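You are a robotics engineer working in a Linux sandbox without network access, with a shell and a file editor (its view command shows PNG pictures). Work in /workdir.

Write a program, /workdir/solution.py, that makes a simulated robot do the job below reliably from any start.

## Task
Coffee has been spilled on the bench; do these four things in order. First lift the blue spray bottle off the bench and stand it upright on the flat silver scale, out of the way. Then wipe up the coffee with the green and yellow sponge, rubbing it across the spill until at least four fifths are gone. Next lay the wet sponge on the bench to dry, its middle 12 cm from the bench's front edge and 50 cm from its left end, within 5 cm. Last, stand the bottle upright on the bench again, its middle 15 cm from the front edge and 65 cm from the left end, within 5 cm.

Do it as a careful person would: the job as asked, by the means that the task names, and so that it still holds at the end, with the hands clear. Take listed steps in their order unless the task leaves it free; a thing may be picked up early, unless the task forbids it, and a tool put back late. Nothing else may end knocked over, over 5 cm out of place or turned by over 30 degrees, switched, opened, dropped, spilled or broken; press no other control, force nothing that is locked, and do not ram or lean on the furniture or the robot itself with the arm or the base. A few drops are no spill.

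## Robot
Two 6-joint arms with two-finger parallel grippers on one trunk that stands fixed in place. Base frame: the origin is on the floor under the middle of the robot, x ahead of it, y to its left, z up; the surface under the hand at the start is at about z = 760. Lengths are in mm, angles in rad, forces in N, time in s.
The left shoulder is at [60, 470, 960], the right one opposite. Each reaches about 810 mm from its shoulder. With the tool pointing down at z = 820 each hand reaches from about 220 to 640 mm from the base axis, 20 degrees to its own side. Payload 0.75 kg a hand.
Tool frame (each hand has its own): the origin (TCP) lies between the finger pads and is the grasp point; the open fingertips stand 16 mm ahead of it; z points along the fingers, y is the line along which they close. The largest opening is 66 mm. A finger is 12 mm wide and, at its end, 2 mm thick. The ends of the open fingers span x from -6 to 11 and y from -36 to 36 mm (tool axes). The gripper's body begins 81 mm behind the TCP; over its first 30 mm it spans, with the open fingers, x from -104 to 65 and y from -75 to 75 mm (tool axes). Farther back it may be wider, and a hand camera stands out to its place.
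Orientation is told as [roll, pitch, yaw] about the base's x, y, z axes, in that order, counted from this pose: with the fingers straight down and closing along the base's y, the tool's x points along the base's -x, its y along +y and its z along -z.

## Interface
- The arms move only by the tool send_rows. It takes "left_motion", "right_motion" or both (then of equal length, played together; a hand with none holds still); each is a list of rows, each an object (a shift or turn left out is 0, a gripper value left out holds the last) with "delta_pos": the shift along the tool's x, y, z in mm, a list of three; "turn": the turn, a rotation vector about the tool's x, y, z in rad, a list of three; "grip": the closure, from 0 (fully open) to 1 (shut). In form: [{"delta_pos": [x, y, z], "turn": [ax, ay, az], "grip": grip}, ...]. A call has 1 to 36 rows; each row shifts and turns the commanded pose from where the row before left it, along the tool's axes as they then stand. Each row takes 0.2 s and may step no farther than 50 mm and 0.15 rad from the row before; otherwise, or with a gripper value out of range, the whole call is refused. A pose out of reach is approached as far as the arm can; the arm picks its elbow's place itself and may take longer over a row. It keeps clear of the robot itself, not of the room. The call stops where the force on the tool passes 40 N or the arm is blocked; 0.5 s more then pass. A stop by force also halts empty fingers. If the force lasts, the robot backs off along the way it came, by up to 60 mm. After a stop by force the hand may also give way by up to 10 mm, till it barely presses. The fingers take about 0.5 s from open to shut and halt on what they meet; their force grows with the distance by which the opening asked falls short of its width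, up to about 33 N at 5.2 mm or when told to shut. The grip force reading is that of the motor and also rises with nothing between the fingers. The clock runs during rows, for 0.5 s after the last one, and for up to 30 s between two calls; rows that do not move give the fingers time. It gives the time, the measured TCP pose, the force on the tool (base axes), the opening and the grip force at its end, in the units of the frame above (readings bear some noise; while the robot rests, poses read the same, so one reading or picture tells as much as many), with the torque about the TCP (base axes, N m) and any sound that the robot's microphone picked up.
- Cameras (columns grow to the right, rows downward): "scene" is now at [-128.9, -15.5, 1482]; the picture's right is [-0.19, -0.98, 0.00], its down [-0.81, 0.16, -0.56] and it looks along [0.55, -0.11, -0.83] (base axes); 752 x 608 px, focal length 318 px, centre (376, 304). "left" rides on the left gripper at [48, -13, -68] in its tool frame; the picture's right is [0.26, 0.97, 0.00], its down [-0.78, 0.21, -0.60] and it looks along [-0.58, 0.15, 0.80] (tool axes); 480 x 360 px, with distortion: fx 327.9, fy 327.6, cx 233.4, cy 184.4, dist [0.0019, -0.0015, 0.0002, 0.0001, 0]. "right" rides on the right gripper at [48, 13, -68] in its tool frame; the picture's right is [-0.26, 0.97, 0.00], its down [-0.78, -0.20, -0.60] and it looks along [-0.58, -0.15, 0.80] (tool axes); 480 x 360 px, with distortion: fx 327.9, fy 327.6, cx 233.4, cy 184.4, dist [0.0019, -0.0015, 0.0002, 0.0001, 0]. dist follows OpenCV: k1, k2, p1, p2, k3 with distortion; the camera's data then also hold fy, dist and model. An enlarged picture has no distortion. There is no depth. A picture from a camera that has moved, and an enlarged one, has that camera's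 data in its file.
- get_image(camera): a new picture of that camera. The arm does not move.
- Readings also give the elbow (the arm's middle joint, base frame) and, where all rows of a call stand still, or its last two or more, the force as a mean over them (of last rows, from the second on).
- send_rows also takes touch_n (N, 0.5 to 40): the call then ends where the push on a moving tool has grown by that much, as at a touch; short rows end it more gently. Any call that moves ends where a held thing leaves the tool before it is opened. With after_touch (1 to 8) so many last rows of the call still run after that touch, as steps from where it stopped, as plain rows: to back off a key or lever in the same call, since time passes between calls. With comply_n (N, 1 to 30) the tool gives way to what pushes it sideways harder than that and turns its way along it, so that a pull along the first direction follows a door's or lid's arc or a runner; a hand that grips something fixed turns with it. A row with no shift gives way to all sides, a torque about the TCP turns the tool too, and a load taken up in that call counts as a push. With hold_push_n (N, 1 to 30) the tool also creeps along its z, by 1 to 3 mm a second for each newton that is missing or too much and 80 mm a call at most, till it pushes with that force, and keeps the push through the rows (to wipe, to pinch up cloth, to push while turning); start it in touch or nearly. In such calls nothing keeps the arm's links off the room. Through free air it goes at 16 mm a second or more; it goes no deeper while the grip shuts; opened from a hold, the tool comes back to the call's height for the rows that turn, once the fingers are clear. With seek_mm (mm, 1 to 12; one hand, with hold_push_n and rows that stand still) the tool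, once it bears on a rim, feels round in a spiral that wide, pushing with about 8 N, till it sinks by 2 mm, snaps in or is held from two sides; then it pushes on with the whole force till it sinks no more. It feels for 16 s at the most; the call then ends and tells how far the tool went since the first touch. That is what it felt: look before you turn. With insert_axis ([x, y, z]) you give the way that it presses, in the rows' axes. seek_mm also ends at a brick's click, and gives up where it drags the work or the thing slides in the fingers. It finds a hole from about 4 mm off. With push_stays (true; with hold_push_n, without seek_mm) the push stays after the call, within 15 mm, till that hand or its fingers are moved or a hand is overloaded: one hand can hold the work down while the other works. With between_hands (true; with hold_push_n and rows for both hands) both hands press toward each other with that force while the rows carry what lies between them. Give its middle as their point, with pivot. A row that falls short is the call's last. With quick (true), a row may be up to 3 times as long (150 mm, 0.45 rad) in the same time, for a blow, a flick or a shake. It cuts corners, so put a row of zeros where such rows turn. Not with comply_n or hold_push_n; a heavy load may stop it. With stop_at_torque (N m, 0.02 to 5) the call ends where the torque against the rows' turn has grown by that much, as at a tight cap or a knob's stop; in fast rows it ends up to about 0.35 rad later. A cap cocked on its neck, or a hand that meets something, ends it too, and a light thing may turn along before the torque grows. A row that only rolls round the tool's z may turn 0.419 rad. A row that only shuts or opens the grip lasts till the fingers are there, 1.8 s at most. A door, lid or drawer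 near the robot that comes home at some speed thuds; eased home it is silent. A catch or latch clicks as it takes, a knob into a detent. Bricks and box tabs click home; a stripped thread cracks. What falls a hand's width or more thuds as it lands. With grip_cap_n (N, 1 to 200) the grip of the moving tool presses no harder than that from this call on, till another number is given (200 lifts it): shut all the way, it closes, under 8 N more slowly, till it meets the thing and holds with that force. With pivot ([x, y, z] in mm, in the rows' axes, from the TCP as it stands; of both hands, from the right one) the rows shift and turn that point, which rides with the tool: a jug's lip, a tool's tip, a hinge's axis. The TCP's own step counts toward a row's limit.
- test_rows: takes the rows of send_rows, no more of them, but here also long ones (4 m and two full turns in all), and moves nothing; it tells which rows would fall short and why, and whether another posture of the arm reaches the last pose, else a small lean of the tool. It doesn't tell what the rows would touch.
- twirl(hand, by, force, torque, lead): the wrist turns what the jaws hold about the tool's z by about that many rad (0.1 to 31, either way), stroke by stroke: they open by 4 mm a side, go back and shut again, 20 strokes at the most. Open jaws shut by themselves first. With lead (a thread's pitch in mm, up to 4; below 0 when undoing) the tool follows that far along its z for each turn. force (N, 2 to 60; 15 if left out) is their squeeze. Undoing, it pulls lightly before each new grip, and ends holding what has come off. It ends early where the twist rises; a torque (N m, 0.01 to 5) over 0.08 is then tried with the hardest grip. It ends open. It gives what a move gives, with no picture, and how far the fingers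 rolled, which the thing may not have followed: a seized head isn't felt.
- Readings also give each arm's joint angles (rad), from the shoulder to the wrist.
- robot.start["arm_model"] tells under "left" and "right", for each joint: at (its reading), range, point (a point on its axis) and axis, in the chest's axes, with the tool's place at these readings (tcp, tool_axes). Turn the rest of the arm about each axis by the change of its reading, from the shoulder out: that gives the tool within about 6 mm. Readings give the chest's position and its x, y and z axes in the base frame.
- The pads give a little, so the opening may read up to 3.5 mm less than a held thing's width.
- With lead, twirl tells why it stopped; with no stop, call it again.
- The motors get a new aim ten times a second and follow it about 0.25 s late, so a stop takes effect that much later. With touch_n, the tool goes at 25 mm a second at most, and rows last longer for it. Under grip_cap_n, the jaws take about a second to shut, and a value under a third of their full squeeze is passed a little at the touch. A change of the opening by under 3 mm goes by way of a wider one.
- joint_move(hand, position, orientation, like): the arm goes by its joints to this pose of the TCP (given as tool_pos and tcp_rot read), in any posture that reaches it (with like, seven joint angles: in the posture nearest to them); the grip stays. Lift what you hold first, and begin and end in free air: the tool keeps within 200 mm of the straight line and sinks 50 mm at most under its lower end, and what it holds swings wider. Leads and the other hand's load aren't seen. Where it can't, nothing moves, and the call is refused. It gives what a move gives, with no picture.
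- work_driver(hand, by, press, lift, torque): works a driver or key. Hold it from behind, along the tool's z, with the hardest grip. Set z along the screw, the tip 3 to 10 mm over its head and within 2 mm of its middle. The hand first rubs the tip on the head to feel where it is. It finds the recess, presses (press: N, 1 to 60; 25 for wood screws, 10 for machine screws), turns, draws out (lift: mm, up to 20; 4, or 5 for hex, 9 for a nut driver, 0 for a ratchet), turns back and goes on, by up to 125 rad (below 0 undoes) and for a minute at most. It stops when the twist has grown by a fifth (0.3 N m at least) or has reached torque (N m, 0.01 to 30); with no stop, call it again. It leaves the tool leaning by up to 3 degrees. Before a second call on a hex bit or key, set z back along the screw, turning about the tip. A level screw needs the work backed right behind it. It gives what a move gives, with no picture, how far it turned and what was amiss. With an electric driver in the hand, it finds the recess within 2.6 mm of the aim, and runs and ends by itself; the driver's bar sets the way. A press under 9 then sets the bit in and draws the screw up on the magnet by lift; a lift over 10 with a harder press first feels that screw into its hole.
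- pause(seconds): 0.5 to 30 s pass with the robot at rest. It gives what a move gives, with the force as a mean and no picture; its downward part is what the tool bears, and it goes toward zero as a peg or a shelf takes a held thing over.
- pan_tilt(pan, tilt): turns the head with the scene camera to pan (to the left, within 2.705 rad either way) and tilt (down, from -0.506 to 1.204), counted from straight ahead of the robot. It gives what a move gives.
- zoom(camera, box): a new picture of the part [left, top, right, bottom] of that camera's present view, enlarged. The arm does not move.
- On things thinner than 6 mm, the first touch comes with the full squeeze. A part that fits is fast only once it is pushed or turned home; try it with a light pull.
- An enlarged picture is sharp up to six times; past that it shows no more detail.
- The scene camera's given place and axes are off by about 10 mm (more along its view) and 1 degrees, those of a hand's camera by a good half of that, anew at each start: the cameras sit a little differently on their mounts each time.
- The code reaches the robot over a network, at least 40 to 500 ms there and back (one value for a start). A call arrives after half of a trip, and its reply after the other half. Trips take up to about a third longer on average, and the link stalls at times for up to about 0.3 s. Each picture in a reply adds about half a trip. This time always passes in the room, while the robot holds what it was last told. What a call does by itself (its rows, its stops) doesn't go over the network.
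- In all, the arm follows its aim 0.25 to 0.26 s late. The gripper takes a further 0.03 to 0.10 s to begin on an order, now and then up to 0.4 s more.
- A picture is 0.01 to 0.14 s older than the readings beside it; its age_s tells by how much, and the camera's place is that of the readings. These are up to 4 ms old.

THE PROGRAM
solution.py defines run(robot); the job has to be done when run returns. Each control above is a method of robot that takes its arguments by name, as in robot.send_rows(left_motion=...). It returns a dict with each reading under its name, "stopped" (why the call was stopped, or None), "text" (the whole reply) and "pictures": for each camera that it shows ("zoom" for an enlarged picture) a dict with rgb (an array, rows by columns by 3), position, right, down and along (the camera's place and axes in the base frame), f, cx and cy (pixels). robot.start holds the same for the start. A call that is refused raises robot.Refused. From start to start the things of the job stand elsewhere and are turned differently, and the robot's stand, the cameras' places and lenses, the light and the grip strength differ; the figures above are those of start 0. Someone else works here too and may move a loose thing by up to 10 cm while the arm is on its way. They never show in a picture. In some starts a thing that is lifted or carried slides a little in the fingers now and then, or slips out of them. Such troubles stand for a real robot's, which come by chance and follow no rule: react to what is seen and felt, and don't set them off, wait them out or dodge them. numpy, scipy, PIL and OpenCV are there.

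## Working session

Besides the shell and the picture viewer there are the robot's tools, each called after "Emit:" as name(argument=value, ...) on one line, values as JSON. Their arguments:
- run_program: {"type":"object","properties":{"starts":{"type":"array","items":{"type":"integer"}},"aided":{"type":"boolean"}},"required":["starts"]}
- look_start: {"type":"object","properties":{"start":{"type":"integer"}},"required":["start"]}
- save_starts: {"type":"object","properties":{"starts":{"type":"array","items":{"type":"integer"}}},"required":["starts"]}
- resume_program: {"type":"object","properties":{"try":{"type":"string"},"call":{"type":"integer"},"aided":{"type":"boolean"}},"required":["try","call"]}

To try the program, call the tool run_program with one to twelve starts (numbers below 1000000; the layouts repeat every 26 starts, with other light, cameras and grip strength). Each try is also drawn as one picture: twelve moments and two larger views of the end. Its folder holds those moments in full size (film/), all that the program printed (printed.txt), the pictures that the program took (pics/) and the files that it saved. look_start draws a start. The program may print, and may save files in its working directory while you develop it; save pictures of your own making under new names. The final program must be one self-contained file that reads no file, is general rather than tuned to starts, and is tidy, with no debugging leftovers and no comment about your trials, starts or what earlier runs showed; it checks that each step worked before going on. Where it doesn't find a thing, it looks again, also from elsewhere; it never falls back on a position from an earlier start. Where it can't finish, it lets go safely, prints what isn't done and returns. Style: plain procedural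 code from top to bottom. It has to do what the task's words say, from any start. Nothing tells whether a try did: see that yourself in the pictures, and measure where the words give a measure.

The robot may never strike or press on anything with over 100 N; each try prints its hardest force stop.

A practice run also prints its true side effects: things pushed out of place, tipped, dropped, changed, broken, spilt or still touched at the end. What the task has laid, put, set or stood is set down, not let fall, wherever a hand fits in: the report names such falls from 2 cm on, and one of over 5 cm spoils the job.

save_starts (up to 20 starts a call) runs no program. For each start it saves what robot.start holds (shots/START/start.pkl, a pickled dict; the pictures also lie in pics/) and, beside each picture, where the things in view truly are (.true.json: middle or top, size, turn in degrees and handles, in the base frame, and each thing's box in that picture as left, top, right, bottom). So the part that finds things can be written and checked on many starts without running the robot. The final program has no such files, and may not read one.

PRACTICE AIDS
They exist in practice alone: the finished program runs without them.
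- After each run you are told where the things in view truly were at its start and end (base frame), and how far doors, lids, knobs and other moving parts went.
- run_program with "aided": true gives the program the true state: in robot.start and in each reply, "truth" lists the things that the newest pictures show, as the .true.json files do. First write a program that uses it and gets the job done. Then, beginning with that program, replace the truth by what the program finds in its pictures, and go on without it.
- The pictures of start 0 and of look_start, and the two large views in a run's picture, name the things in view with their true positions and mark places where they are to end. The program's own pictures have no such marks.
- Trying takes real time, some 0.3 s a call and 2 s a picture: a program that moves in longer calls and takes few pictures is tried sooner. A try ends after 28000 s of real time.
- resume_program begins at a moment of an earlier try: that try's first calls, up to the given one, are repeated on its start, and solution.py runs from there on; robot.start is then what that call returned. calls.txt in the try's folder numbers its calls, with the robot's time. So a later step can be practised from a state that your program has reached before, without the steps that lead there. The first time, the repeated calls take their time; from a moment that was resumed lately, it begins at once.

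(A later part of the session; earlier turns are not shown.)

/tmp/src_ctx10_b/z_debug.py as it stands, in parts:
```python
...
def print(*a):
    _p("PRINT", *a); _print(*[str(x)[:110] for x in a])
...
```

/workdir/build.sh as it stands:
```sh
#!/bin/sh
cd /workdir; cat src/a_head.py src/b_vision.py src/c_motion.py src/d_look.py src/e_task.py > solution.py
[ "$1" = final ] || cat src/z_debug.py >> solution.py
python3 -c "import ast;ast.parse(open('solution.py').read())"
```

```bash
cd /workdir && cat src/c_motion.py src/d_look.py
```

```text
# ---------------------------------------------------------------- moving

def tool_pose(hand):
    rot = Rotation.from_euler("xyz", readings[hand + "_tcp_rot"]).as_matrix() @ TOOL_DOWN
    return np.array(readings[hand + "_tool_pos"], float), rot


def attitude(heading, lean):
    """Tool rotation with the fingers leaning from straight down toward `heading` and closing across it."""
    return Rotation.from_euler("yz", [-lean, heading]).as_matrix() @ TOOL_DOWN


def outward(hand, pos):
    return heading_of(pos - SHOULDER[hand])


def wrist_from_shoulder(hand, pos, rot):
    return pos - WRIST_TO_TCP * rot[:, 2] - SHOULDER[hand]


def strain(hand, pos, rot):
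    """How awkward the pose is for the arm; infinite out of reach.

    It grows as elbow or wrist straighten and as forearm or tool roll toward the ends of their ranges.
    """
    wrist = wrist_from_shoulder(hand, pos, rot)
    distance = np.linalg.norm(wrist)
    if not 170 < distance < UPPER_ARM + FOREARM - 8:
        return np.inf
    at_wrist = np.arccos((distance**2 + FOREARM**2 - UPPER_ARM**2) / (2 * distance * FOREARM))
    slope = np.arcsin(wrist[2] / distance) - at_wrist
    turn = attitude(heading_of(wrist), slope + np.pi / 2).T @ rot
    bend = np.arccos(np.clip(turn[2, 2], -1, 1))
    roll = max(abs(heading_of(turn[:, 2])), np.pi - abs(heading_of(turn[2])))
    excess = np.maximum([(distance - 480) / 80, (distance - 530) / 30, (0.4 - bend) / 0.2, (roll - 2.0) / 0.4], 0)
    return excess @ excess if bend < 2.1 else np.inf


def between(start, end, share):
    turn = Rotation.from_matrix(start[1].T @ end[1]).as_rotvec()
    return start[0] + share * (end[0] - start[0]), start[1] @ Rotation.from_rotvec(share * turn).as_matrix()


def way(start, end, count):
    """Evenly spaced poses on the straight way from one pose to another, the first left out."""
    return [between(start, end, share) for share in np.linspace(0, 1, count + 1)[1:]]


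def forward(hand, joints):
    """The tool's pose at these joint angles, and how it shifts and turns with each joint."""
    model = known["arms"][hand]
    shift, rot = np.array(readings["chest position"]), np.transpose(readings["chest axes"])
    points, axes = [], []
    for point, axis, turn in zip(np.array(model["point"]), np.array(model["axis"]), joints - model["at"]):
        points.append(shift + rot @ point)
        axes.append(rot @ axis)
        rot = rot @ Rotation.from_rotvec(axis * turn).as_matrix()
        shift = points[-1] - rot @ point
    pos = shift + rot @ model["tcp"]
    return pos, rot @ np.transpose(model["tool_axes"]), np.c_[np.cross(axes, pos - points), axes].T


def joints_for(hand, pose, joints):
    """The joint angles, near the given ones, that put the tool at the pose."""
    weight = np.repeat([1 / WRIST_TO_TCP, 1.0], 3)
    for _ in range(3):
        pos, rot, slopes = forward(hand, joints)
        error = np.r_[pose[0] - pos, Rotation.from_matrix(pose[1] @ rot.T).as_rotvec()] * weight
        slopes = slopes * weight[:, None]
        joints = joints + slopes.T @ np.linalg.solve(slopes @ slopes.T + 1e-3 * np.eye(6), error)
    return joints


def present_joints(hand):
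    return joints_for(hand, tool_pose(hand), np.array(readings[hand + "_joint angles"]))


def line(start, end, step):
    """Poses from one to another, easing in and out, no farther apart than `step`."""
    angle = Rotation.from_matrix(start[1].T @ end[1]).magnitude()
    count = max(2, int(np.ceil(1.5 * max(np.linalg.norm(end[0] - start[0]) / step, angle / min(0.1, step / 150)))))
    share = np.linspace(0, 1, count + 1)
    return [between(start, end, value) for value in share**2 * (3 - 2 * share)]


def rows_through(poses):
    return [{"delta_pos": (rot.T @ (next_pos - pos)).tolist(),
             "turn": Rotation.from_matrix(rot.T @ next_rot).as_rotvec().tolist()}
            for (pos, rot), (next_pos, next_rot) in zip(poses, poses[1:])]


def send(robot, hand, rows, **options):
    for first in range(0, len(rows), 36):
        readings.update(robot.send_rows(**{hand + "_motion": rows[first:first + 36]}, **options))
        if readings["stopped"]:
            known[hand + " lead"] = 0 * JOINT_LAG
            if "left the tool" in readings["stopped"]:
                known.pop("rest", None)
            raise RuntimeError(f"the {hand} arm was stopped: {readings['stopped']}")


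def follow(robot, hand, poses):
    """Takes the tool through the poses, the first of which is its present one.

    Friction holds each joint some way behind its aim, so the aim leads by that much in the joint's direction of travel.
    """
    path, lead, aims = [present_joints(hand)], known.get(hand + " lead", 0 * JOINT_LAG), []
    for pose in poses:
        path.append(joints_for(hand, pose, path[-1]))
        lead = np.clip(lead + 10 * (path[-1] - path[-2]), -JOINT_LAG, JOINT_LAG)
        ahead = forward(hand, path[-1])[2] @ lead
        aims.append((pose[0] + ahead[:3], Rotation.from_rotvec(ahead[3:]).as_matrix() @ pose[1]))
    send(robot, hand, rows_through(aims))
    reached = present_joints(hand)
    dragged = (abs(lead) == JOINT_LAG) & ((np.sign(lead) * (reached - path)).max(axis=0) > 0.003)
    known[hand + " lead"] = np.where(dragged, lead, np.clip(path[-1] + lead - reached, -JOINT_LAG, JOINT_LAG))


def stretched(hand, pos, rot):
    return np.linalg.norm(wrist_from_shoulder(hand, pos, rot)) > 525


def move(robot, hand, pos, rot, step=30.0, within=np.inf):
    """Goes straight to the pose, and again till it is `within` that distance.

    On a stretched arm the joints' friction reads as a large force, so there it goes slowly, and after
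    a stop by force it eases off upward and tries again, more slowly still.
    """
    stops = runs = 0
    while runs < 4:
        slow = stretched(hand, pos, rot) or stretched(hand, *tool_pose(hand))
        pace = min(step, 16.0 / (1 + 1.5 * stops)) if slow else step
        try:
            follow(robot, hand, line(tool_pose(hand), (pos, rot), pace))
        except RuntimeError:
            stops += 1
            if stops == 3 or not slow or "force" not in readings["stopped"]:
                raise
            here, turned = tool_pose(hand)
            send(robot, hand, rows_through(line((here, turned), (here + 8 * UP, turned), 3.0)))
            continue
        runs += 1
        if np.linalg.norm(tool_pose(hand)[0] - pos) < within:
            break
    here, turned = tool_pose(hand)
    if np.linalg.norm(here - pos) > within + 8 or Rotation.from_matrix(turned.T @ rot).magnitude() > 0.12:
        raise RuntimeError(f"the {hand} arm fell short of its aim")


def set_grip(robot, hand, closure, **options):
    send(robot, hand, [{"grip": closure}, {}], **options)
    return readings[hand + "_opening"]


def overhead(hand, pos, rot):
    """The place over pos at travelling height, drawn in toward the shoulder as far as the arm needs."""
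    high = np.r_[pos[:2], max(pos[2], TRAVEL_Z)]
    inward = about_z(outward(hand, pos)) @ (-10, 0, 0)
    return min((high + count * inward for count in range(16)), key=lambda place: max(strain(hand, place, rot), 0.6))


def park(robot, hand):
    """Takes the empty hand up over everything and out to its own side; by its joints if the wrist has wound up."""
    pos, rot = tool_pose(hand)
    if np.linalg.norm(pos - PARK[hand]) < 30:
        return
    if pos[2] < TRAVEL_Z - 15:
        move(robot, hand, overhead(hand, pos, rot), rot)
    heading = outward(hand, PARK[hand])
    try:
        move(robot, hand, PARK[hand], attitude(heading, 0.0))
        wound_up = readings[hand + "_joint angles"][WRIST_BEND] < 0
    except RuntimeError:
        wound_up = True
    if wound_up:
        move(robot, hand, tool_pose(hand)[0] + 40 * UP, tool_pose(hand)[1])
        readings.update(robot.joint_move(hand=hand, position=PARK[hand].tolist(), orientation=[0.0, 0.0, heading],
                                         like=known["arms"][hand]["at"]))


def travel(robot, hand, pos, rot):
    """Brings the parked hand to a pose from above."""
    if pos[2] < TRAVEL_Z - 40:
        move(robot, hand, overhead(hand, pos, rot), rot)
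    move(robot, hand, pos, rot)


def lower_till_borne(robot, hand, depth):
    """Lowers the hand by short steps till it lags behind them because what it holds bears on something."""
    (x, y, _), rot = tool_pose(hand)
    lags = 0
    for _ in range(int(depth / 5)):
        height = tool_pose(hand)[0][2]
        move(robot, hand, np.array([x, y, height - 5]), rot)
        lags = lags + 1 if height - tool_pose(hand)[0][2] < 2.2 else 0
        if lags == 5 or lags >= 2 and readings[hand + "_wrist_force"][2] > 7:
            return
    raise RuntimeError("nothing was felt under the hand")


def release(robot, hand, closure=0.0):
    """Opens the fingers to that closure, draws them back along their length and upward, and opens them fully."""
    set_grip(robot, hand, closure)
    pos, rot = tool_pose(hand)
    if pos[2] < TRAVEL_Z - 30:
        move(robot, hand, pos - rot @ (0, 0, 80 + 30 * rot[2, 2]) + 12 * UP, rot, 20.0)
    if closure:
        set_grip(robot, hand, 0.0)


# ---------------------------------------------------------------- looking

HEAD_POSES = ((0.15, 0.95), (0.6, 0.95), (-0.3, 0.95), (0.15, 0.5))
LOOKOUTS = {"left": (np.array([360.0, 370.0, 1070.0]), -1.4), "right": (np.array([360.0, -320.0, 1070.0]), 1.4)}


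def scene_pictures(robot):
    """Whole pictures of the bench, one head pose after another for as long as they are asked for."""
    for pan, tilt in HEAD_POSES:
        if abs(np.subtract(readings["head pan, tilt"], (pan, tilt))).max() > 0.03:
            readings.update(robot.pan_tilt(pan=pan, tilt=tilt))
        known["scene"] = remounted(robot.get_image(camera="scene")["pictures"]["scene"], known["head mount"])
        yield known["scene"]


def search_pictures(robot):
    """The scene pictures and, if more are asked for, one from each hand as it looks along the bench."""
    yield from scene_pictures(robot)
    for hand, (pos, heading) in LOOKOUTS.items():
        move(robot, hand, pos, attitude(heading, 0.0))
        pic = hand_picture(robot, hand)
        park(robot, hand)
        yield pic


def zoom_on(robot, point, radius):
    """An enlarged picture of what lies within `radius` of the point."""
    pic = known["scene"]
    half = pic["f"] * radius / ((point - pic["position"]) @ pic["along"])
    limit = np.array(pic["rgb"].shape[1::-1])
    middle = np.clip(project(pic, point), half, limit - half)
    box = np.clip(np.r_[middle - half, middle + half], 0, np.r_[limit, limit])
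    close = robot.zoom(camera="scene", box=[int(value) for value in box])["pictures"]["zoom"]
    return remounted(close, known["head mount"])


def find_bench(robot):
    """The bench's front left corner and its axes: away from the front edge, and to the left."""
    for pic in scene_pictures(robot):
        edges = bench_edges(pic)
        if edges is not None:
            front, end, heading = edges
            axes = about_z(heading)
            return front + axes[:, 1] * ((end - front) @ axes[:, 1]), axes
    raise RuntimeError("the bench's edges were not found")


def bench_place(from_front, from_left):
    corner, axes = known["bench"]
    return corner + axes @ (from_front, -from_left, 0)


def find_scale(robot):
    """The pose of the middle of the scale's top."""
    heading = heading_of(known["bench"][1][:, 0])
    for pic in scene_pictures(robot):
        middle, yaw, clearness = scale_outline(pic, heading, np.array([400.0, 0.0, SCALE_TOP_Z]), 450)
        if clearness > 0.62:
            return middle, about_z(yaw)
    raise RuntimeError("the scale was not found")


def scale_has_moved(robot):
    """Whether the scale shows much more clearly in another place than in the known one."""
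    former, rot = known["scale"]
    pic = next(scene_pictures(robot))
    middle, _, clearness = scale_outline(pic, heading_of(rot[:, 0]), former, 120)
    in_place = scale_outline(pic, heading_of(rot[:, 0]), former, 12)[2]
    return clearness > max(in_place + 0.12, 0.62) and np.linalg.norm(middle - former) > 30


def on_scale(pos, margin=0.0):
    middle, rot = known["scale"]
    return bool((abs((pos - middle) @ rot)[:2] < SCALE_HALF - margin).all())


def bottle_fits(robot, pic):
    """Poses that the bottle may have in the picture, standing ones first, each with its agreement."""
    for place in bottle_candidates(pic):
        close = zoom_on(robot, place + 120 * UP, 170) if pic is known["scene"] else pic
        pose = fit_level(close, BOTTLE, place)
        if on_scale(pose[0] - (20, 0, 0), 10):
            pose = fit_level(close, BOTTLE, np.r_[pose[0][0] - 15, pose[0][1], SCALE_TOP_Z])
        yield pose, agreement(close, BOTTLE, *pose)
    for place in neck_candidates(pic):
        close = zoom_on(robot, place, 220) if pic is known["scene"] else pic
        pose = fit_fallen(close, place)
        yield pose, agreement(close, BOTTLE, *pose)


def find_bottle(robot):
    """The pose of the bottle, standing or fallen, as the scene camera has it."""
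    for pic in search_pictures(robot):
        doubtful = []
        for pose, shares in bottle_fits(robot, pic):
            if (shares > (0.68, 0.45)).all():
                return pose
            if (shares > (0.45, 0.35)).all():
                doubtful.append((shares @ BOTTLE["weights"], pose))
        if doubtful:
            return max(doubtful, key=lambda fit: fit[0])[1]
    raise RuntimeError("the bottle was not found")


def is_upright(pose):
    return pose[1][2, 2] > 0.9


def sight(robot, hand, thing, pos, rot, spread):
    """The pose of the thing in the hand, near the expected one, as the scene camera has it; None if it doesn't show."""
    tcp, tool = tool_pose(hand)
    close = zoom_on(robot, np.r_[pos[:2], (pos[2] + tcp[2]) / 2], 190)
    forearm = [end + corner for end in (tcp - WRIST_TO_TCP * tool[:, 2], readings[hand + "_elbow"])
               for corner in np.r_[np.eye(3), -np.eye(3)] * 70]
    free = free_view(close, (tcp + GRIPPER_HULL @ tool.T, forearm))
    close["unhidden"] = np.max([free] + [colour_maps(close)[name] for name in thing["colours"]], axis=0)
    close["pivot"] = np.r_[pos[:2], tcp[2]]
    fit = refine(close, thing, pos, rot, spread, (30, 60, 120))
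    return fit if agreement(close, thing, *fit).max() > 0.55 else None


def find_sponge(robot):
    """The sponge's shape, flat or on edge, and its pose as the scene camera has it."""
    corner, axes = known["bench"]
    for pic in search_pictures(robot):
        for place in sponge_candidates(pic):
            close = zoom_on(robot, place + 16 * UP, 130) if pic is known["scene"] else pic
            for shape, least in ((SPONGE, (0.75, 0.35)), (SPONGE_ON_EDGE, (0.55, 0.55))):
                pose = fit_level(close, shape, place)
                if (agreement(close, shape, *pose) > least).all() and (pose[0] - corner) @ axes[:, 0] < FREE_DEPTH:
                    return shape, pose
    raise RuntimeError("the sponge was not found")


def find_spill(robot):
    """Bench points, 1 mm apart, of the largest brown patch."""
    for pic in scene_pictures(robot):
        front = bench_place(0, 600)
        points = grid((front[0], front[0] + 280), (-450, 450), 2.0, BENCH_Z)
        middle, rot = known["scale"]
        clear = (abs((points - middle) @ rot)[..., :2] > SCALE_HALF + 20).any(axis=2)
        count, labels, stats, _ = cv2.connectedComponentsWithStats(brown_patches(pic, points) * clear)
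        if count > 1 and stats[1:, cv2.CC_STAT_AREA].max() > 150:
            close, points = look_at_patch(robot, points[labels == 1 + stats[1:, cv2.CC_STAT_AREA].argmax()])
            return points[brown_patches(close, points) > 0]
    raise RuntimeError("the spill was not found")


def look_at_patch(robot, patch):
    """An enlarged picture of a patch of the bench, and a grid of points that covers the patch and its surroundings."""
    low, high = patch.min(axis=0) - 15, patch.max(axis=0) + 15
    close = zoom_on(robot, patch.mean(axis=0), np.linalg.norm(high - low) / 2 + 30)
    return close, grid((low[0], high[0]), (low[1], high[1]), 1.0, BENCH_Z)


def coffee_left(robot, spill):
    """The points of the spill that don't yet look like the bare bench around it."""
    close, points = look_at_patch(robot, spill)
    rim = np.concatenate([points[0], points[-1], points[:, 0], points[:, -1]])
    maps = colour_maps(close)
    tint, light = (sample(close, maps[name], spill[None])[0] - np.median(sample(close, maps[name], rim[None]))
                   for name in ("saturation", "log"))
    return spill[(tint > 0.17) | (light < -0.7)]


def free_view(pic, bodies):
    """1 where none of the convex bodies covers the picture."""
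    mask = np.ones(pic["rgb"].shape[:2], np.float32)
    for corners in bodies:
        cv2.fillConvexPoly(mask, cv2.convexHull(project(pic, corners).astype(np.int32)), 0)
    return cv2.erode(mask, np.ones((5, 5)))


def hand_picture(robot, hand):
    """A picture past the open fingers, with the camera's place put right by where they show in it."""
    pic = robot.get_image(camera=hand)["pictures"][hand]
    pos, rot = tool_pose(hand)
    in_tool = {name: pic[name] @ rot for name in ("right", "down", "along")}
    level = cv2.GaussianBlur(np.sqrt(pic["rgb"].max(axis=2).astype(np.float32)), (0, 0), 1)
    views = known.setdefault(hand + " views", [])
    if len(views) < 4:
        views.append({**pic, **in_tool, "position": (pic["position"] - pos) @ rot, "level": level})
        known[hand + " mount"] = hand_mount(views)
    pic["position"] = pic["position"] + rot @ known[hand + " mount"]
    pic["unhidden"] = free_view(pic, [pos + FINGER_HULL * (1, side, 1) @ rot.T for side in (1, -1)])
    pic["pivot"] = pos
    return pic


def measure(robot, hand, thing, pos, rot, spread):
    """The thing's pose near the expected one, seen from the hand, in terms of that arm's readings.

    The hand is tilted a little from its reading, so the thing seems tilted; its place is put right for that.
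    """
    pic = hand_picture(robot, hand)
    tcp = pic["pivot"]
    seeming, across = tcp + tilt_of(rot) @ (pos - tcp), tool_pose(hand)[1][:, 1]
    fits = [refine(pic, thing, seeming + side * spread[0] * across, rot, spread, (22, 60, 130)) for side in (0, 1, -1)]
    scores = [agreement(pic, thing, *fit) @ thing["weights"] - np.linalg.norm(fit[0] - seeming) / 400 for fit in fits]
    found, rot = fits[np.argmax(scores)]
    shown = agreement(pic, thing, found, rot) @ thing["weights"]
    found = tcp + tilt_of(rot).T @ (found - tcp)
    if shown < 0.65 or rot[2, 2] < np.cos(0.2) or np.linalg.norm(found - pos) > 50:
        raise RuntimeError(f"the {thing['name']} is not where it was seen")
    return found, rot


def sponge_clings(robot, hand, pos, rot):
    """Whether the sponge that lay at this pose has come up with an open fingertip."""
    pic = hand_picture(robot, hand)
    pic["pivot"] = pos + SPONGE_HEIGHT / 2 * UP
    pos, rot = refine(pic, SPONGE, pos, rot, CLINGING, (22, 60, 130))
    tcp, tool = tool_pose(hand)
    lowest = min((tcp + tool @ (FINGERTIPS + (0, side * SPONGE_HALF[1], 0)) - pos) @ rot[:, 2] for side in (1, -1))
    return agreement(pic, SPONGE, pos, rot)[0] > 0.7 and lowest < SPONGE_HEIGHT + 6


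def tilt_of(rot):
    """The least rotation that takes the vertical to this rotation's z axis."""
    axis = np.cross(UP, rot[:, 2])
    return Rotation.from_rotvec(axis / np.sinc(np.arccos(np.clip(rot[2, 2], -1, 1)) / np.pi)).as_matrix()
```

```bash
cd /workdir && cat src/e_task.py
```

```text
# ---------------------------------------------------------------- planning a grip

def awkwardness(hand, pos, rot, thing, lifting):
    """The arm's strain, plus the bottle's weight far out on the arm, or a sponge arm's nearness to the scale."""
    if thing is BOTTLE:
        excess = (np.linalg.norm((pos - SHOULDER[hand])[:2]) - (610 if lifting else 645)) / 30
    else:
        wrist = SHOULDER[hand] + wrist_from_shoulder(hand, pos, rot)
        arm = np.r_[np.linspace(pos, wrist, 3), np.linspace(wrist, SHOULDER[hand], 12)]
        excess = (170 - np.linalg.norm((arm - known["scale"][0])[:, :2], axis=1).min()) / 40
    return strain(hand, pos, rot) + max(excess, 0) ** 2


def plan_grip(thing, pos, rot, destinations, finals=np.radians(np.arange(-180, 180, 15))):
    """The easiest way to grip the thing across its y axis and carry it to the destinations.

    Gives its cost, the hand, the tool's turn from the thing (0 or pi), its lean and its heading at the destinations.
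    """
    best = (np.inf,)
    height = BENCH_Z + thing["carried at"]
    for hand, flip, lean in itertools.product(SHOULDER, (0.0, np.pi), np.linspace(0, thing["most lean"], 9)):
        heading = heading_of(rot[:, 0]) + flip
        start = np.r_[pos[:2], height], attitude(heading, lean)
        first = awkwardness(hand, *start, thing, True)
        grip_cost = 0.6 * lean / thing["most lean"] + 0.3 * known["failed"].count((hand, flip, lean))
        if abs(wrap(heading - outward(hand, pos))) > np.radians(110) or first + grip_cost > best[0]:
            continue
        for final in finals[abs(wrap(finals - outward(hand, destinations[0]))) < np.pi / 2]:
            ends = [(np.r_[place[:2], height], attitude(final, lean)) for place in destinations]
            worst = max(awkwardness(hand, *pose, thing, False) for pose in way(start, ends[0], 12) + ends)
            turning = 0.07 * abs(wrap(final - heading)) + 0.03 * abs(wrap(final - outward(hand, destinations[0])))
            best = min(best, (max(first, worst) + grip_cost + turning, hand, flip, lean, final))
    return best


def plan_carry(thing, pos, rot, destinations, stopover):
    """The plan for the grip and where it leads.

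    That is the first destination, or the stopover if the way is much easier in two legs with a grip for each.
    """
    plan, place = plan_grip(thing, pos, rot, destinations), destinations[0]
    limit, least = plan[0] - 0.5 * 4 ** known["stopovers"], np.inf
    for yaw in np.radians(np.arange(0, 180, 30)):
        first = plan_grip(thing, pos, rot, [stopover], np.array([yaw, yaw - np.pi]))
        second = plan_grip(thing, stopover, about_z(yaw), destinations) if first[0] < limit else (np.inf,)
        if second[0] < limit and first[0] + second[0] < least:
            least, plan, place = first[0] + second[0], first, stopover
    if plan[0] == np.inf:
        raise RuntimeError(f"neither arm reaches the {thing['name']}")
    known.update(thing=thing, grip=plan[1:4])
    return plan[1:], place


def grip_pose(pos, rot, grip, flip, lean):
    """The point at which the thing is held, and the tool's rotation then."""
    return pos + tilt_of(rot).T @ rot @ grip, rot @ attitude(flip, lean)


def put_back(robot, hand):
    """Sets down what the fingers still hold, where it was last on the bench or the scale."""
    if "rest" in known and 8 < readings[hand + "_opening"] < 63:
        pos, rot = tool_pose(hand)
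        move(robot, hand, np.r_[known["rest"][:2], pos[2]], rot, 10.0)
        if "sponge grip" in known:
            move(robot, hand, np.r_[known["rest"][:2], BENCH_Z + known["sponge grip"][1][2]], rot, 6.0)
        else:
            lower_till_borne(robot, hand, 120)


def leave_sponge(robot, hand):
    """Opens a hand that is down at the sponge and takes it off. If the sponge comes along, it is set down again.

    A fingertip that rises past the sponge's edge may snag on it, so fingers that held it first slide off its end.
    """
    if known.get("thing") is not SPONGE or tool_pose(hand)[0][2] > BENCH_Z + 70:
        return
    first = -SPONGE_SLIDE if readings[hand + "_opening"] < 63 else 0.0
    set_grip(robot, hand, 0.0)
    low, tool = tool_pose(hand)
    lengthwise = about_z(heading_of(tool[:, 1]) - np.pi / 2)
    for slide in (first, SPONGE_SLIDE, -SPONGE_SLIDE, -SPONGE_SLIDE):
        for shift in ((slide, 0, 3), (slide, 0, 42), (0, 0, 42)):
            move(robot, hand, low + lengthwise @ shift, tool, 9.0)
        if not sponge_clings(robot, hand, low + tool @ FINGERTIPS - 14 * UP, lengthwise):
            return
        move(robot, hand, low, tool, 6.0)
    raise RuntimeError("the sponge clings to the fingers")


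def let_go(robot):
    """Sets down whatever a hand holds, opens it and parks it."""
    for hand in SHOULDER:
        if np.linalg.norm(tool_pose(hand)[0] - PARK[hand]) > 30:
            for action in (put_back, leave_sponge, release, park):
                try:
                    action(robot, hand)
                except (RuntimeError, robot.Refused) as trouble:
                    print(f"While letting go: {trouble}")
    known.pop("rest", None)
    known.pop("sponge grip", None)


# ---------------------------------------------------------------- the bottle

def short_of_bottle(hand, pos, rot, flip, lean):
    """The tool's pose for a last look at the bottle; a little to the camera's side, to see past its head."""
    tcp, tool = grip_pose(pos, rot, BOTTLE_GRIP, flip, lean)
    return tcp + tool @ (70, 20 if hand == "right" else -20, -55 - 30 * np.sin(lean)), tool


def bottle_viewpoint(hand, pos, rot, flip, lean):
    """A tool pose, short of the bottle and over its top, from which the hand camera sees all of it aslant."""
    headings = outward(hand, pos) + np.radians(np.arange(-60, 61, 10))
    views = [(pos + about_z(heading) @ (-150, 0, 262), attitude(heading, np.radians(18))) for heading in headings]
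    aslant = abs(wrap(headings - heading_of(rot[:, 0]) - flip)) - 0.5 - 0.2 * (len(known["failed"]) % 3)
    near = short_of_bottle(hand, pos, rot, flip, lean)
    costs = np.array([max(strain(hand, *pose) for pose in way(near, view, 10)) for view in views]) + 0.2 * abs(aslant)
    return views[np.argmin(costs)]


def take_bottle(robot, hand, seen, flip, lean):
    """Grips the flat sides of the bottle's head; gives the bottle's pose as the scene camera then has it."""
    travel(robot, hand, *bottle_viewpoint(hand, *seen, flip, lean))
    pos, rot = measure(robot, hand, BOTTLE, *seen, FROM_AFAR)
    near, tool = short_of_bottle(hand, pos, rot, flip, lean)
    if near[2] < pos[2] + 245:
        move(robot, hand, np.r_[near[:2], pos[2] + 262], tool, 25.0)
    move(robot, hand, near, tool, 20.0)
    pos, rot = measure(robot, hand, BOTTLE, pos, rot, FROM_NEAR)
    tcp, tool = grip_pose(pos, rot, BOTTLE_GRIP, flip, lean)
    move(robot, hand, tcp + tool @ (40, 0, -50 - 25 * np.sin(lean)), tool, 15.0)
    move(robot, hand, tcp, tool, 12.0, within=4.0)
    if not 19 < set_grip(robot, hand, 1.0, grip_cap_n=200) < 29:
        raise RuntimeError("the fingers missed the bottle's head")
    known["rest"] = tool_pose(hand)[0]
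    guess = np.r_[(pos - known["biases"][-1])[:2], seen[0][2]], tilt_of(rot).T @ rot
    seen = sight(robot, hand, BOTTLE, *guess, GRIPPED) or (seen[0], guess[1])
    known["biases"].append(pos - seen[0])
    return seen


def tipping_up(pos, rot, drag, lean, final, count):
    """The tool's poses as it tips the fallen bottle up by its neck, and the bottle's pose then.

    It first drags the foot clear of whatever it fell from. Then it raises the bottle about the foot's edge,
    turning to the final heading, and lifts it off just before it is upright.
    """
    heading, tilt = heading_of(rot[:, 2]), np.arccos(rot[2, 2])
    across = attitude(heading, -tilt)[:, 0]
    half = np.linalg.norm(BOTTLE_HALF * (across @ rot)[:2])
    edge = pos - half * across
    hinge = edge + drag * rot[:, 2]
    hinge[2] = SCALE_TOP_Z if on_scale(hinge) else BENCH_Z
    poses = []
    for share in np.linspace(0, 1, count):
        turned = heading + ramp(share, 0.3, 1) * wrap(final - heading)
        tilted = np.interp(share, (0, 0.3, 1), (tilt, 1.25, 0))
        body, tool = attitude(turned, -tilted), attitude(turned, lean - tilted)
        foot = edge + ramp(share, 0, 0.3) * (hinge - edge) + half * body[:, 0] + 24 * ramp(share, 0.75, 1) * UP
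        poses.append((foot - body @ BOTTLE_NECK - tool @ NECK_IN_TOOL, tool))
    return poses, (foot, about_z(final - heading) @ tilt_of(rot).T @ rot)


def plan_raising(pos, rot, place):
    """The easiest way to tip the fallen bottle up and take it to the place: hand, drag, lean and final heading."""
    best = (np.inf,)
    leans, finals = np.radians((65, 80, 92, 104)), np.radians(np.arange(-120, 121, 15))
    for drag, lean, final in itertools.product((40, 85, 130), leans, finals):
        poses, (foot, _) = tipping_up(pos, rot, drag, lean, final, 11)
        poses.append((poses[-1][0] + place - foot + CARRY_HEIGHT * UP, poses[-1][1]))
        effort = drag / 100 + abs(lean - np.pi / 2) + 0.3 * abs(wrap(final - heading_of(rot[:, 2])))
        for hand in SHOULDER:
            worst = max(awkwardness(hand, *pose, BOTTLE, True) for pose in poses)
            best = min(best, (worst + effort + known["failed"].count((hand, lean)), hand, drag, lean, final))
    if best[0] == np.inf:
        raise RuntimeError("neither arm reaches the fallen bottle")
    known.update(thing=BOTTLE, grip=(best[1], best[3]))
    return best[1:]


def raise_bottle(robot, hand, seen, plan):
    """Grips the fallen bottle's neck, tips it up and eases the grip for a moment, so that it swings plumb.

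    Gives the bottle's pose as the scene camera then has it.
    """
    ((tcp, tool), _), upright = tipping_up(*seen, *plan, 2)
    shape, neck = reframed(BOTTLE, seen[1], BOTTLE_NECK), seen[0] + seen[1] @ BOTTLE_NECK
    travel(robot, hand, tcp + tool @ (90, 0, -120), tool)
    pos, rot = measure(robot, hand, shape, neck, np.eye(3), PROPPED)
    move(robot, hand, tcp + pos - neck + tool @ (25, 0, -50), tool, 15.0)
    pos, rot = measure(robot, hand, shape, pos, rot, FROM_NEAR)
    poses, _ = tipping_up(seen[0] + pos - neck, seen[1], *plan, 54)
    set_grip(robot, hand, PAST_TRIGGER)
    for short in (32, 0):
        move(robot, hand, poses[0][0] - short * tool[:, 2], tool, 6.0, within=3.0)
    if not 20 < set_grip(robot, hand, 1.0, grip_cap_n=200) < 35:
        raise RuntimeError("the fingers missed the bottle's neck")
    known["rest"] = tool_pose(hand)[0]
    follow(robot, hand, [tool_pose(hand)] + poses[1:])
    known["rest"] = tool_pose(hand)[0]
    send(robot, hand, [{"grip": 1.0}] * 6, grip_cap_n=8)
    set_grip(robot, hand, 1.0, grip_cap_n=200)
    return sight(robot, hand, BOTTLE, *upright, GRIPPED) or upright


def bottle_in_hand(robot, hand, held, standing):
    """The pose of the bottle that stood at `standing` when the tool, at the pose `held`, took it."""
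    if readings[hand + "_opening"] < 15:
        raise RuntimeError("the bottle slipped out of the fingers")
    pos, rot = tool_pose(hand)
    turn = about_z(Rotation.from_matrix(rot @ held[1].T).as_rotvec()[2])
    expected = standing[0] + pos - held[0], turn @ standing[1]
    return sight(robot, hand, BOTTLE, *expected, HANGING) or expected


def bring_bottle(robot, hand, standing, turn, place):
    """Lifts the gripped bottle from its standing pose, turns it by that angle and stands it on the place."""
    held = tool_pose(hand)
    rise = BENCH_Z + CARRY_HEIGHT - standing[0][2]
    for height in (12, rise, rise):
        if tool_pose(hand)[0][2] < held[0][2] + height - 5:
            move(robot, hand, held[0] + height * UP, held[1], 10.0)
    if bottle_in_hand(robot, hand, held, standing)[0][2] < BENCH_Z + CARRY_HEIGHT - 16:
        raise RuntimeError("the bottle did not come up far enough")

    move(robot, hand, held[0] + np.r_[(place - standing[0])[:2], rise], about_z(turn) @ held[1], 20.0)
    if on_scale(place) and scale_has_moved(robot):
        raise RuntimeError("the scale has been moved")
    known["rest"] = tool_pose(hand)[0]
    pos, rot = bottle_in_hand(robot, hand, held, standing)
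    if rot[2, 2] < np.cos(0.16):
        tcp, tool = tool_pose(hand)
        move(robot, hand, tcp + max(place[2] + 20 - pos[2], 0) * UP, tilt_of(rot).T @ tool, 10.0)
        pos, rot = bottle_in_hand(robot, hand, held, standing)
    tcp, tool = tool_pose(hand)
    move(robot, hand, tcp + place + 8 * UP - pos - rot @ BOTTLE_MIDDLE, tool, 8.0)
    lower_till_borne(robot, hand, 70)
    del known["rest"]


def carry_bottle(robot, seen, place):
    """Takes the bottle and stands it on the place, or beside the scale if another grip has to do the rest.

    Its pose and the place are given as the scene camera has them.
    """
    middle, rot = known["scale"]
    side = np.copysign(1.0, seen[0][1] + place[1] - 2 * middle[1])
    beside = np.r_[middle[:2], BENCH_Z] + rot @ (33, side * (SCALE_HALF[1] + 63), 0)
    if is_upright(seen):
        (hand, flip, lean, final), place = plan_carry(BOTTLE, *seen, [place], beside)
        standing = take_bottle(robot, hand, seen, flip, lean)
        bring_bottle(robot, hand, standing, final - heading_of(standing[1][:, 0]) - flip, place)
        known["stopovers"] += place is beside
        release(robot, hand)
    else:
        hand, *plan = plan_raising(*seen, beside)
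        bring_bottle(robot, hand, raise_bottle(robot, hand, seen, plan), 0.0, beside)
        release(robot, hand, PAST_TRIGGER)
    park(robot, hand)


# ---------------------------------------------------------------- the sponge

# The sponge is as wide as the open fingers, so they roll in: one goes down beside it and keeps pushing it
# while the other passes its far edge. Each stage is roll, shift across and height over the pose of the grip.
ROLL_IN = ((0.3, 7.5, 43), (0.3, 7.5, 22), (0.29, -5.0, 22), (0.0, -21.0, 9))


def roll_in_pose(tips, tool, side, stage):
    """The tool's pose at or between the stages of rolling in, with the finger on that side (1 or -1) first."""
    roll, shift, height = (np.interp(stage, range(len(ROLL_IN)), column) for column in np.transpose(ROLL_IN))
    across = side * tool[:, 1]
    rot = Rotation.from_rotvec(roll * np.cross(UP, across)).as_matrix() @ tool
    return tips + shift * across + height * UP - rot @ FINGERTIPS, rot


def straddle_sponge(robot, hand, pos, rot, flip, lean):
    """Brings the open fingers down on both sides of the sponge; gives its pose then."""
    tips, tool = grip_pose(pos, rot, SPONGE_GRIP, flip, lean)
    nearer = np.sign(tool[:, 1] @ (SHOULDER[hand] - tips))
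    side = min((nearer, -nearer), key=lambda side: max(strain(hand, *roll_in_pose(tips, tool, side, 1)), 0.3))
    move(robot, hand, *roll_in_pose(tips + 4 * UP, tool, side, 0), 12.0)
    pos, rot = measure(robot, hand, SPONGE, pos, rot, FROM_NEAR)
    tips, tool = grip_pose(pos, rot, SPONGE_GRIP, flip, lean)
    for stage in (0, 1):
        move(robot, hand, *roll_in_pose(tips, tool, side, stage), 5.0, within=2.5)
    rolling = [roll_in_pose(tips, tool, side, stage) for stage in np.linspace(1, 3, 25)[1:]]
    follow(robot, hand, [tool_pose(hand)] + rolling)
    pos, rot = measure(robot, hand, SPONGE, pos + ROLL_IN[-1][1] * side * tool[:, 1], rot, NUDGED)
    tips, tool = grip_pose(pos, rot, SPONGE_GRIP, flip, lean)
    if abs((tips - tool_pose(hand)[0]) @ tool[:, 1]) > 3.5:
        raise RuntimeError("the fingers are not round the sponge")
    move(robot, hand, tips - tool @ FINGERTIPS, tool, 4.0, within=3.0)
    return pos, rot


def tip_sponge(robot, hand, pos, rot, flip, lean):
    """Lays a sponge that stands on its edge flat, by a push from its green side."""
    tips, tool = grip_pose(pos, rot, 50 * UP, flip, lean)
    tcp = tips - tool @ FINGERTIPS
    move(robot, hand, tcp + 35 * UP, tool, 12.0)
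    move(robot, hand, tcp, tool, 8.0, within=4.0)
    move(robot, hand, tcp + 60 * about_z(heading_of(rot[:, 1]))[:, 0], tool, 5.0)
    park(robot, hand)


def take_sponge(robot, shape, seen, plan):
    """Grips the sponge across its width and lifts it.

    Notes the hand, the TCP's offset from the lying sponge as the scene camera has it, and the rotation to work with.
    """
    hand, flip, lean, final = plan
    expected = seen[0] + known["biases"][-1]
    grips = [grip_pose(expected, seen[1], SPONGE_GRIP, flip, share * lean) for share in (1, 0.5, 0)]
    views = [(tips + tool @ (25, 0, -130), tool) for tips, tool in grips]
    travel(robot, hand, *min(views, key=lambda view: max(strain(hand, *view), 0.3)))
    pos, rot = measure(robot, hand, shape, *seen, FROM_AFAR)
    if shape is SPONGE_ON_EDGE:
        tip_sponge(robot, hand, pos, rot, flip, lean)
        raise RuntimeError("the sponge stood on its edge")
    bias = pos - seen[0]
    known["biases"].append(bias)
    if np.linalg.norm(known["biases"][:-1] - bias, axis=1).min() > 22:
        raise RuntimeError("the sponge is not where it was seen")

    pos, rot = straddle_sponge(robot, hand, pos, rot, flip, lean)
    set_grip(robot, hand, 1.0, grip_cap_n=7)
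    held, tool = tool_pose(hand)
    turn = about_z(final - heading_of(rot[:, 0]) - flip)
    known["rest"] = held
    known["sponge grip"] = hand, held - np.r_[(pos - bias)[:2], BENCH_Z], turn @ tool
    move(robot, hand, held + SPONGE_LIFT * UP, tool, 12.0)
    check_sponge(hand)


def check_sponge(hand):
    if not 34 < readings[hand + "_opening"] < 63:
        raise RuntimeError("the sponge is not properly in the fingers")


def move_sponge(robot, place, height, step):
    """Moves the held sponge to this height over a place on the bench."""
    hand, offset, tool = known["sponge grip"]
    move(robot, hand, place + offset + height * UP, tool, step)
    known["rest"] = tool_pose(hand)[0]
    check_sponge(hand)


def put_sponge(robot, place):
    """Lays the held sponge on the place, allowing for how it is seen to sit in the fingers, and parks the hand."""
    move_sponge(robot, place, SPONGE_LIFT, 25.0)
    hand, offset, tool = known["sponge grip"]
    expected = tool_pose(hand)[0] - offset - 4 * UP, about_z(heading_of(tool[:, 1]) - np.pi / 2)
    seen = sight(robot, hand, SPONGE, *expected, PINCHED) or expected
    move_sponge(robot, place - np.r_[(seen[0] - expected[0])[:2], 0], -1, 6.0)
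    del known["sponge grip"], known["rest"]
    leave_sponge(robot, hand)
    release(robot, hand)
    park(robot, hand)


def fetch_sponge(robot, destinations):
    """Takes the sponge with a grip that serves at the destinations, if need be after laying it down on the way."""
    for _ in range(3):
        shape, seen = find_sponge(robot)
        plan, place = plan_carry(SPONGE, *seen, destinations, bench_place(*SPONGE_STOPOVER))
        take_sponge(robot, shape, seen, plan)
        if place is destinations[0]:
            return
        put_sponge(robot, place)
        known["stopovers"] += 1
    raise RuntimeError("no good grip on the sponge was found")


def strokes_over(patch):
    """Places for the sponge's middle that rub it to and fro across the whole patch."""
    low, high = np.percentile(patch, (1, 99), axis=0)
    along = (high - low)[0] / 2 + 8
    aside = max((high - low)[1] / 2 - SPONGE_HALF[1], 4)
    corners = [(1, 1), (-1, 1), (1, 0), (-1, -1), (1, -1), (-1, 0), (0, 0)]
    return [(low + high) / 2 + (x * along, y * aside, 0) for x, y in corners]


# ---------------------------------------------------------------- the four steps
# Each looks first. It gives True if its work is seen to be done, and else does it and gives False.

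def bottle_to_scale(robot):
    if "scale" not in known or scale_has_moved(robot):
        known["scale"] = find_scale(robot)
    middle, rot = known["scale"]
    pan = middle + PAN_BEHIND_MIDDLE * rot[:, 0]
    seen = find_bottle(robot)
    if is_upright(seen) and np.linalg.norm(seen[0] - pan) < 30:
        return True
    carry_bottle(robot, seen, pan)
    return False


def wipe_spill(robot):
    if "spill" not in known:
        known["spill"], known["wipes"] = find_spill(robot), 0
    spill, aside = known["spill"], bench_place(*SPONGE_PLACE)
    coffee = coffee_left(robot, spill)
    if known["wipes"] and len(coffee) < 0.06 * len(spill):
        return True
    strokes = strokes_over(coffee if known["wipes"] else spill)
    if "sponge grip" not in known:
        fetch_sponge(robot, [strokes[0], strokes[3], strokes[4], aside])
    press = min(3 + 2.5 * known["wipes"], 9)
    move_sponge(robot, strokes[0], SPONGE_LIFT, 25.0)
    move_sponge(robot, strokes[0], -press, 6.0)
    for place in strokes[1:]:
        move_sponge(robot, place, -press, 14.0)
    known["wipes"] += 1
    move_sponge(robot, strokes[-1], SPONGE_LIFT, 10.0)
    move_sponge(robot, aside + (0, 20, 0), SPONGE_LIFT, 25.0)
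    return False


def lay_sponge(robot, within=25.0):
    place = bench_place(*SPONGE_PLACE)
    if "sponge grip" not in known:
        shape, (pos, _) = find_sponge(robot)
        if shape is SPONGE and np.linalg.norm(pos - place) < within:
            return True
        fetch_sponge(robot, [place])
    put_sponge(robot, place)
    return False


def bottle_to_bench(robot, within=25.0):
    place = bench_place(*BOTTLE_PLACE)
    seen = find_bottle(robot)
    if is_upright(seen) and np.linalg.norm(seen[0] + seen[1] @ BOTTLE_MIDDLE - place) < within:
        return True
    carry_bottle(robot, seen, place)
    return False


def survey(robot):
    for hand in SHOULDER:
        park(robot, hand)
    known["head mount"] += head_mount(list(scene_pictures(robot)))
    known["bench"] = find_bench(robot)
    return True


def check_places(robot):
    return lay_sponge(robot, 38.0) and bottle_to_bench(robot, 38.0)


STEPS = (
    ("find the bench", survey),
    ("stand the bottle on the scale", bottle_to_scale),
    ("wipe up the coffee", wipe_spill),
    ("lay the sponge in its place", lay_sponge),
    ("stand the bottle in its place", bottle_to_bench),
    ("see that both are still in their places", check_places),
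)


def complete(robot, step):
    """Repeats a step till it is seen to be done; after any trouble the hands let go and it starts afresh."""
    known.update(grip=None, failed=[], stopovers=0)
    for _ in range(10):
        try:
            if step(robot):
                return True
        except (RuntimeError, robot.Refused) as trouble:
            print(f"Starting afresh, as {trouble}")
            known["failed"].append(known["grip"])
            let_go(robot)
    return False


def run(robot):
    readings.update(robot.start)
    known.clear()
    known["arms"] = robot.start["arm_model"]
    known["head mount"] = np.zeros(6)
    known["biases"] = [np.zeros(3)]  # for each grip, the thing's place in the arm's readings less that in the scene
    for number, (_, step) in enumerate(STEPS):
        if not complete(robot, step):
            let_go(robot)
            print("Not done: " + "; ".join(name for name, _ in STEPS[number:]))
            return
    print("All four steps are done.")
```

```bash
cd /workdir && ./build.sh final && awk 'length>120{print FILENAME": "FNR": "length}' solution.py; python3 -m pyflakes solution.py 2>&1 | head; python3 - <<'E'
import ast,re,collections
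s=open('solution.py').read()
t=ast.parse(s)
names=[]
for n in t.body:
    if isinstance(n,ast.FunctionDef): names.append(n.name)
    elif isinstance(n,ast.Assign):
        for x in n.targets:
            for y in ast.walk(x):
                if isinstance(y,ast.Name): names.append(y.id)
for n in names:
    c=len(re.findall(r'\b'+n+r'\b',s))
    if c<2: print('unused',n)
print(len(s.splitlines()))
print(re.findall(r'truth|open\(|imwrite|debug',s))
E
cp solution.py /tmp/solution_final_a.py; rm -rf /tmp/src_ctx11_a; cp -r src /tmp/src_ctx11_a; md5sum solution.py
```

```text
python3.13: No module named pyflakes
1415
[]
fbd0d4d2b1632c5a2837537dc0b246f6  solution.py
```

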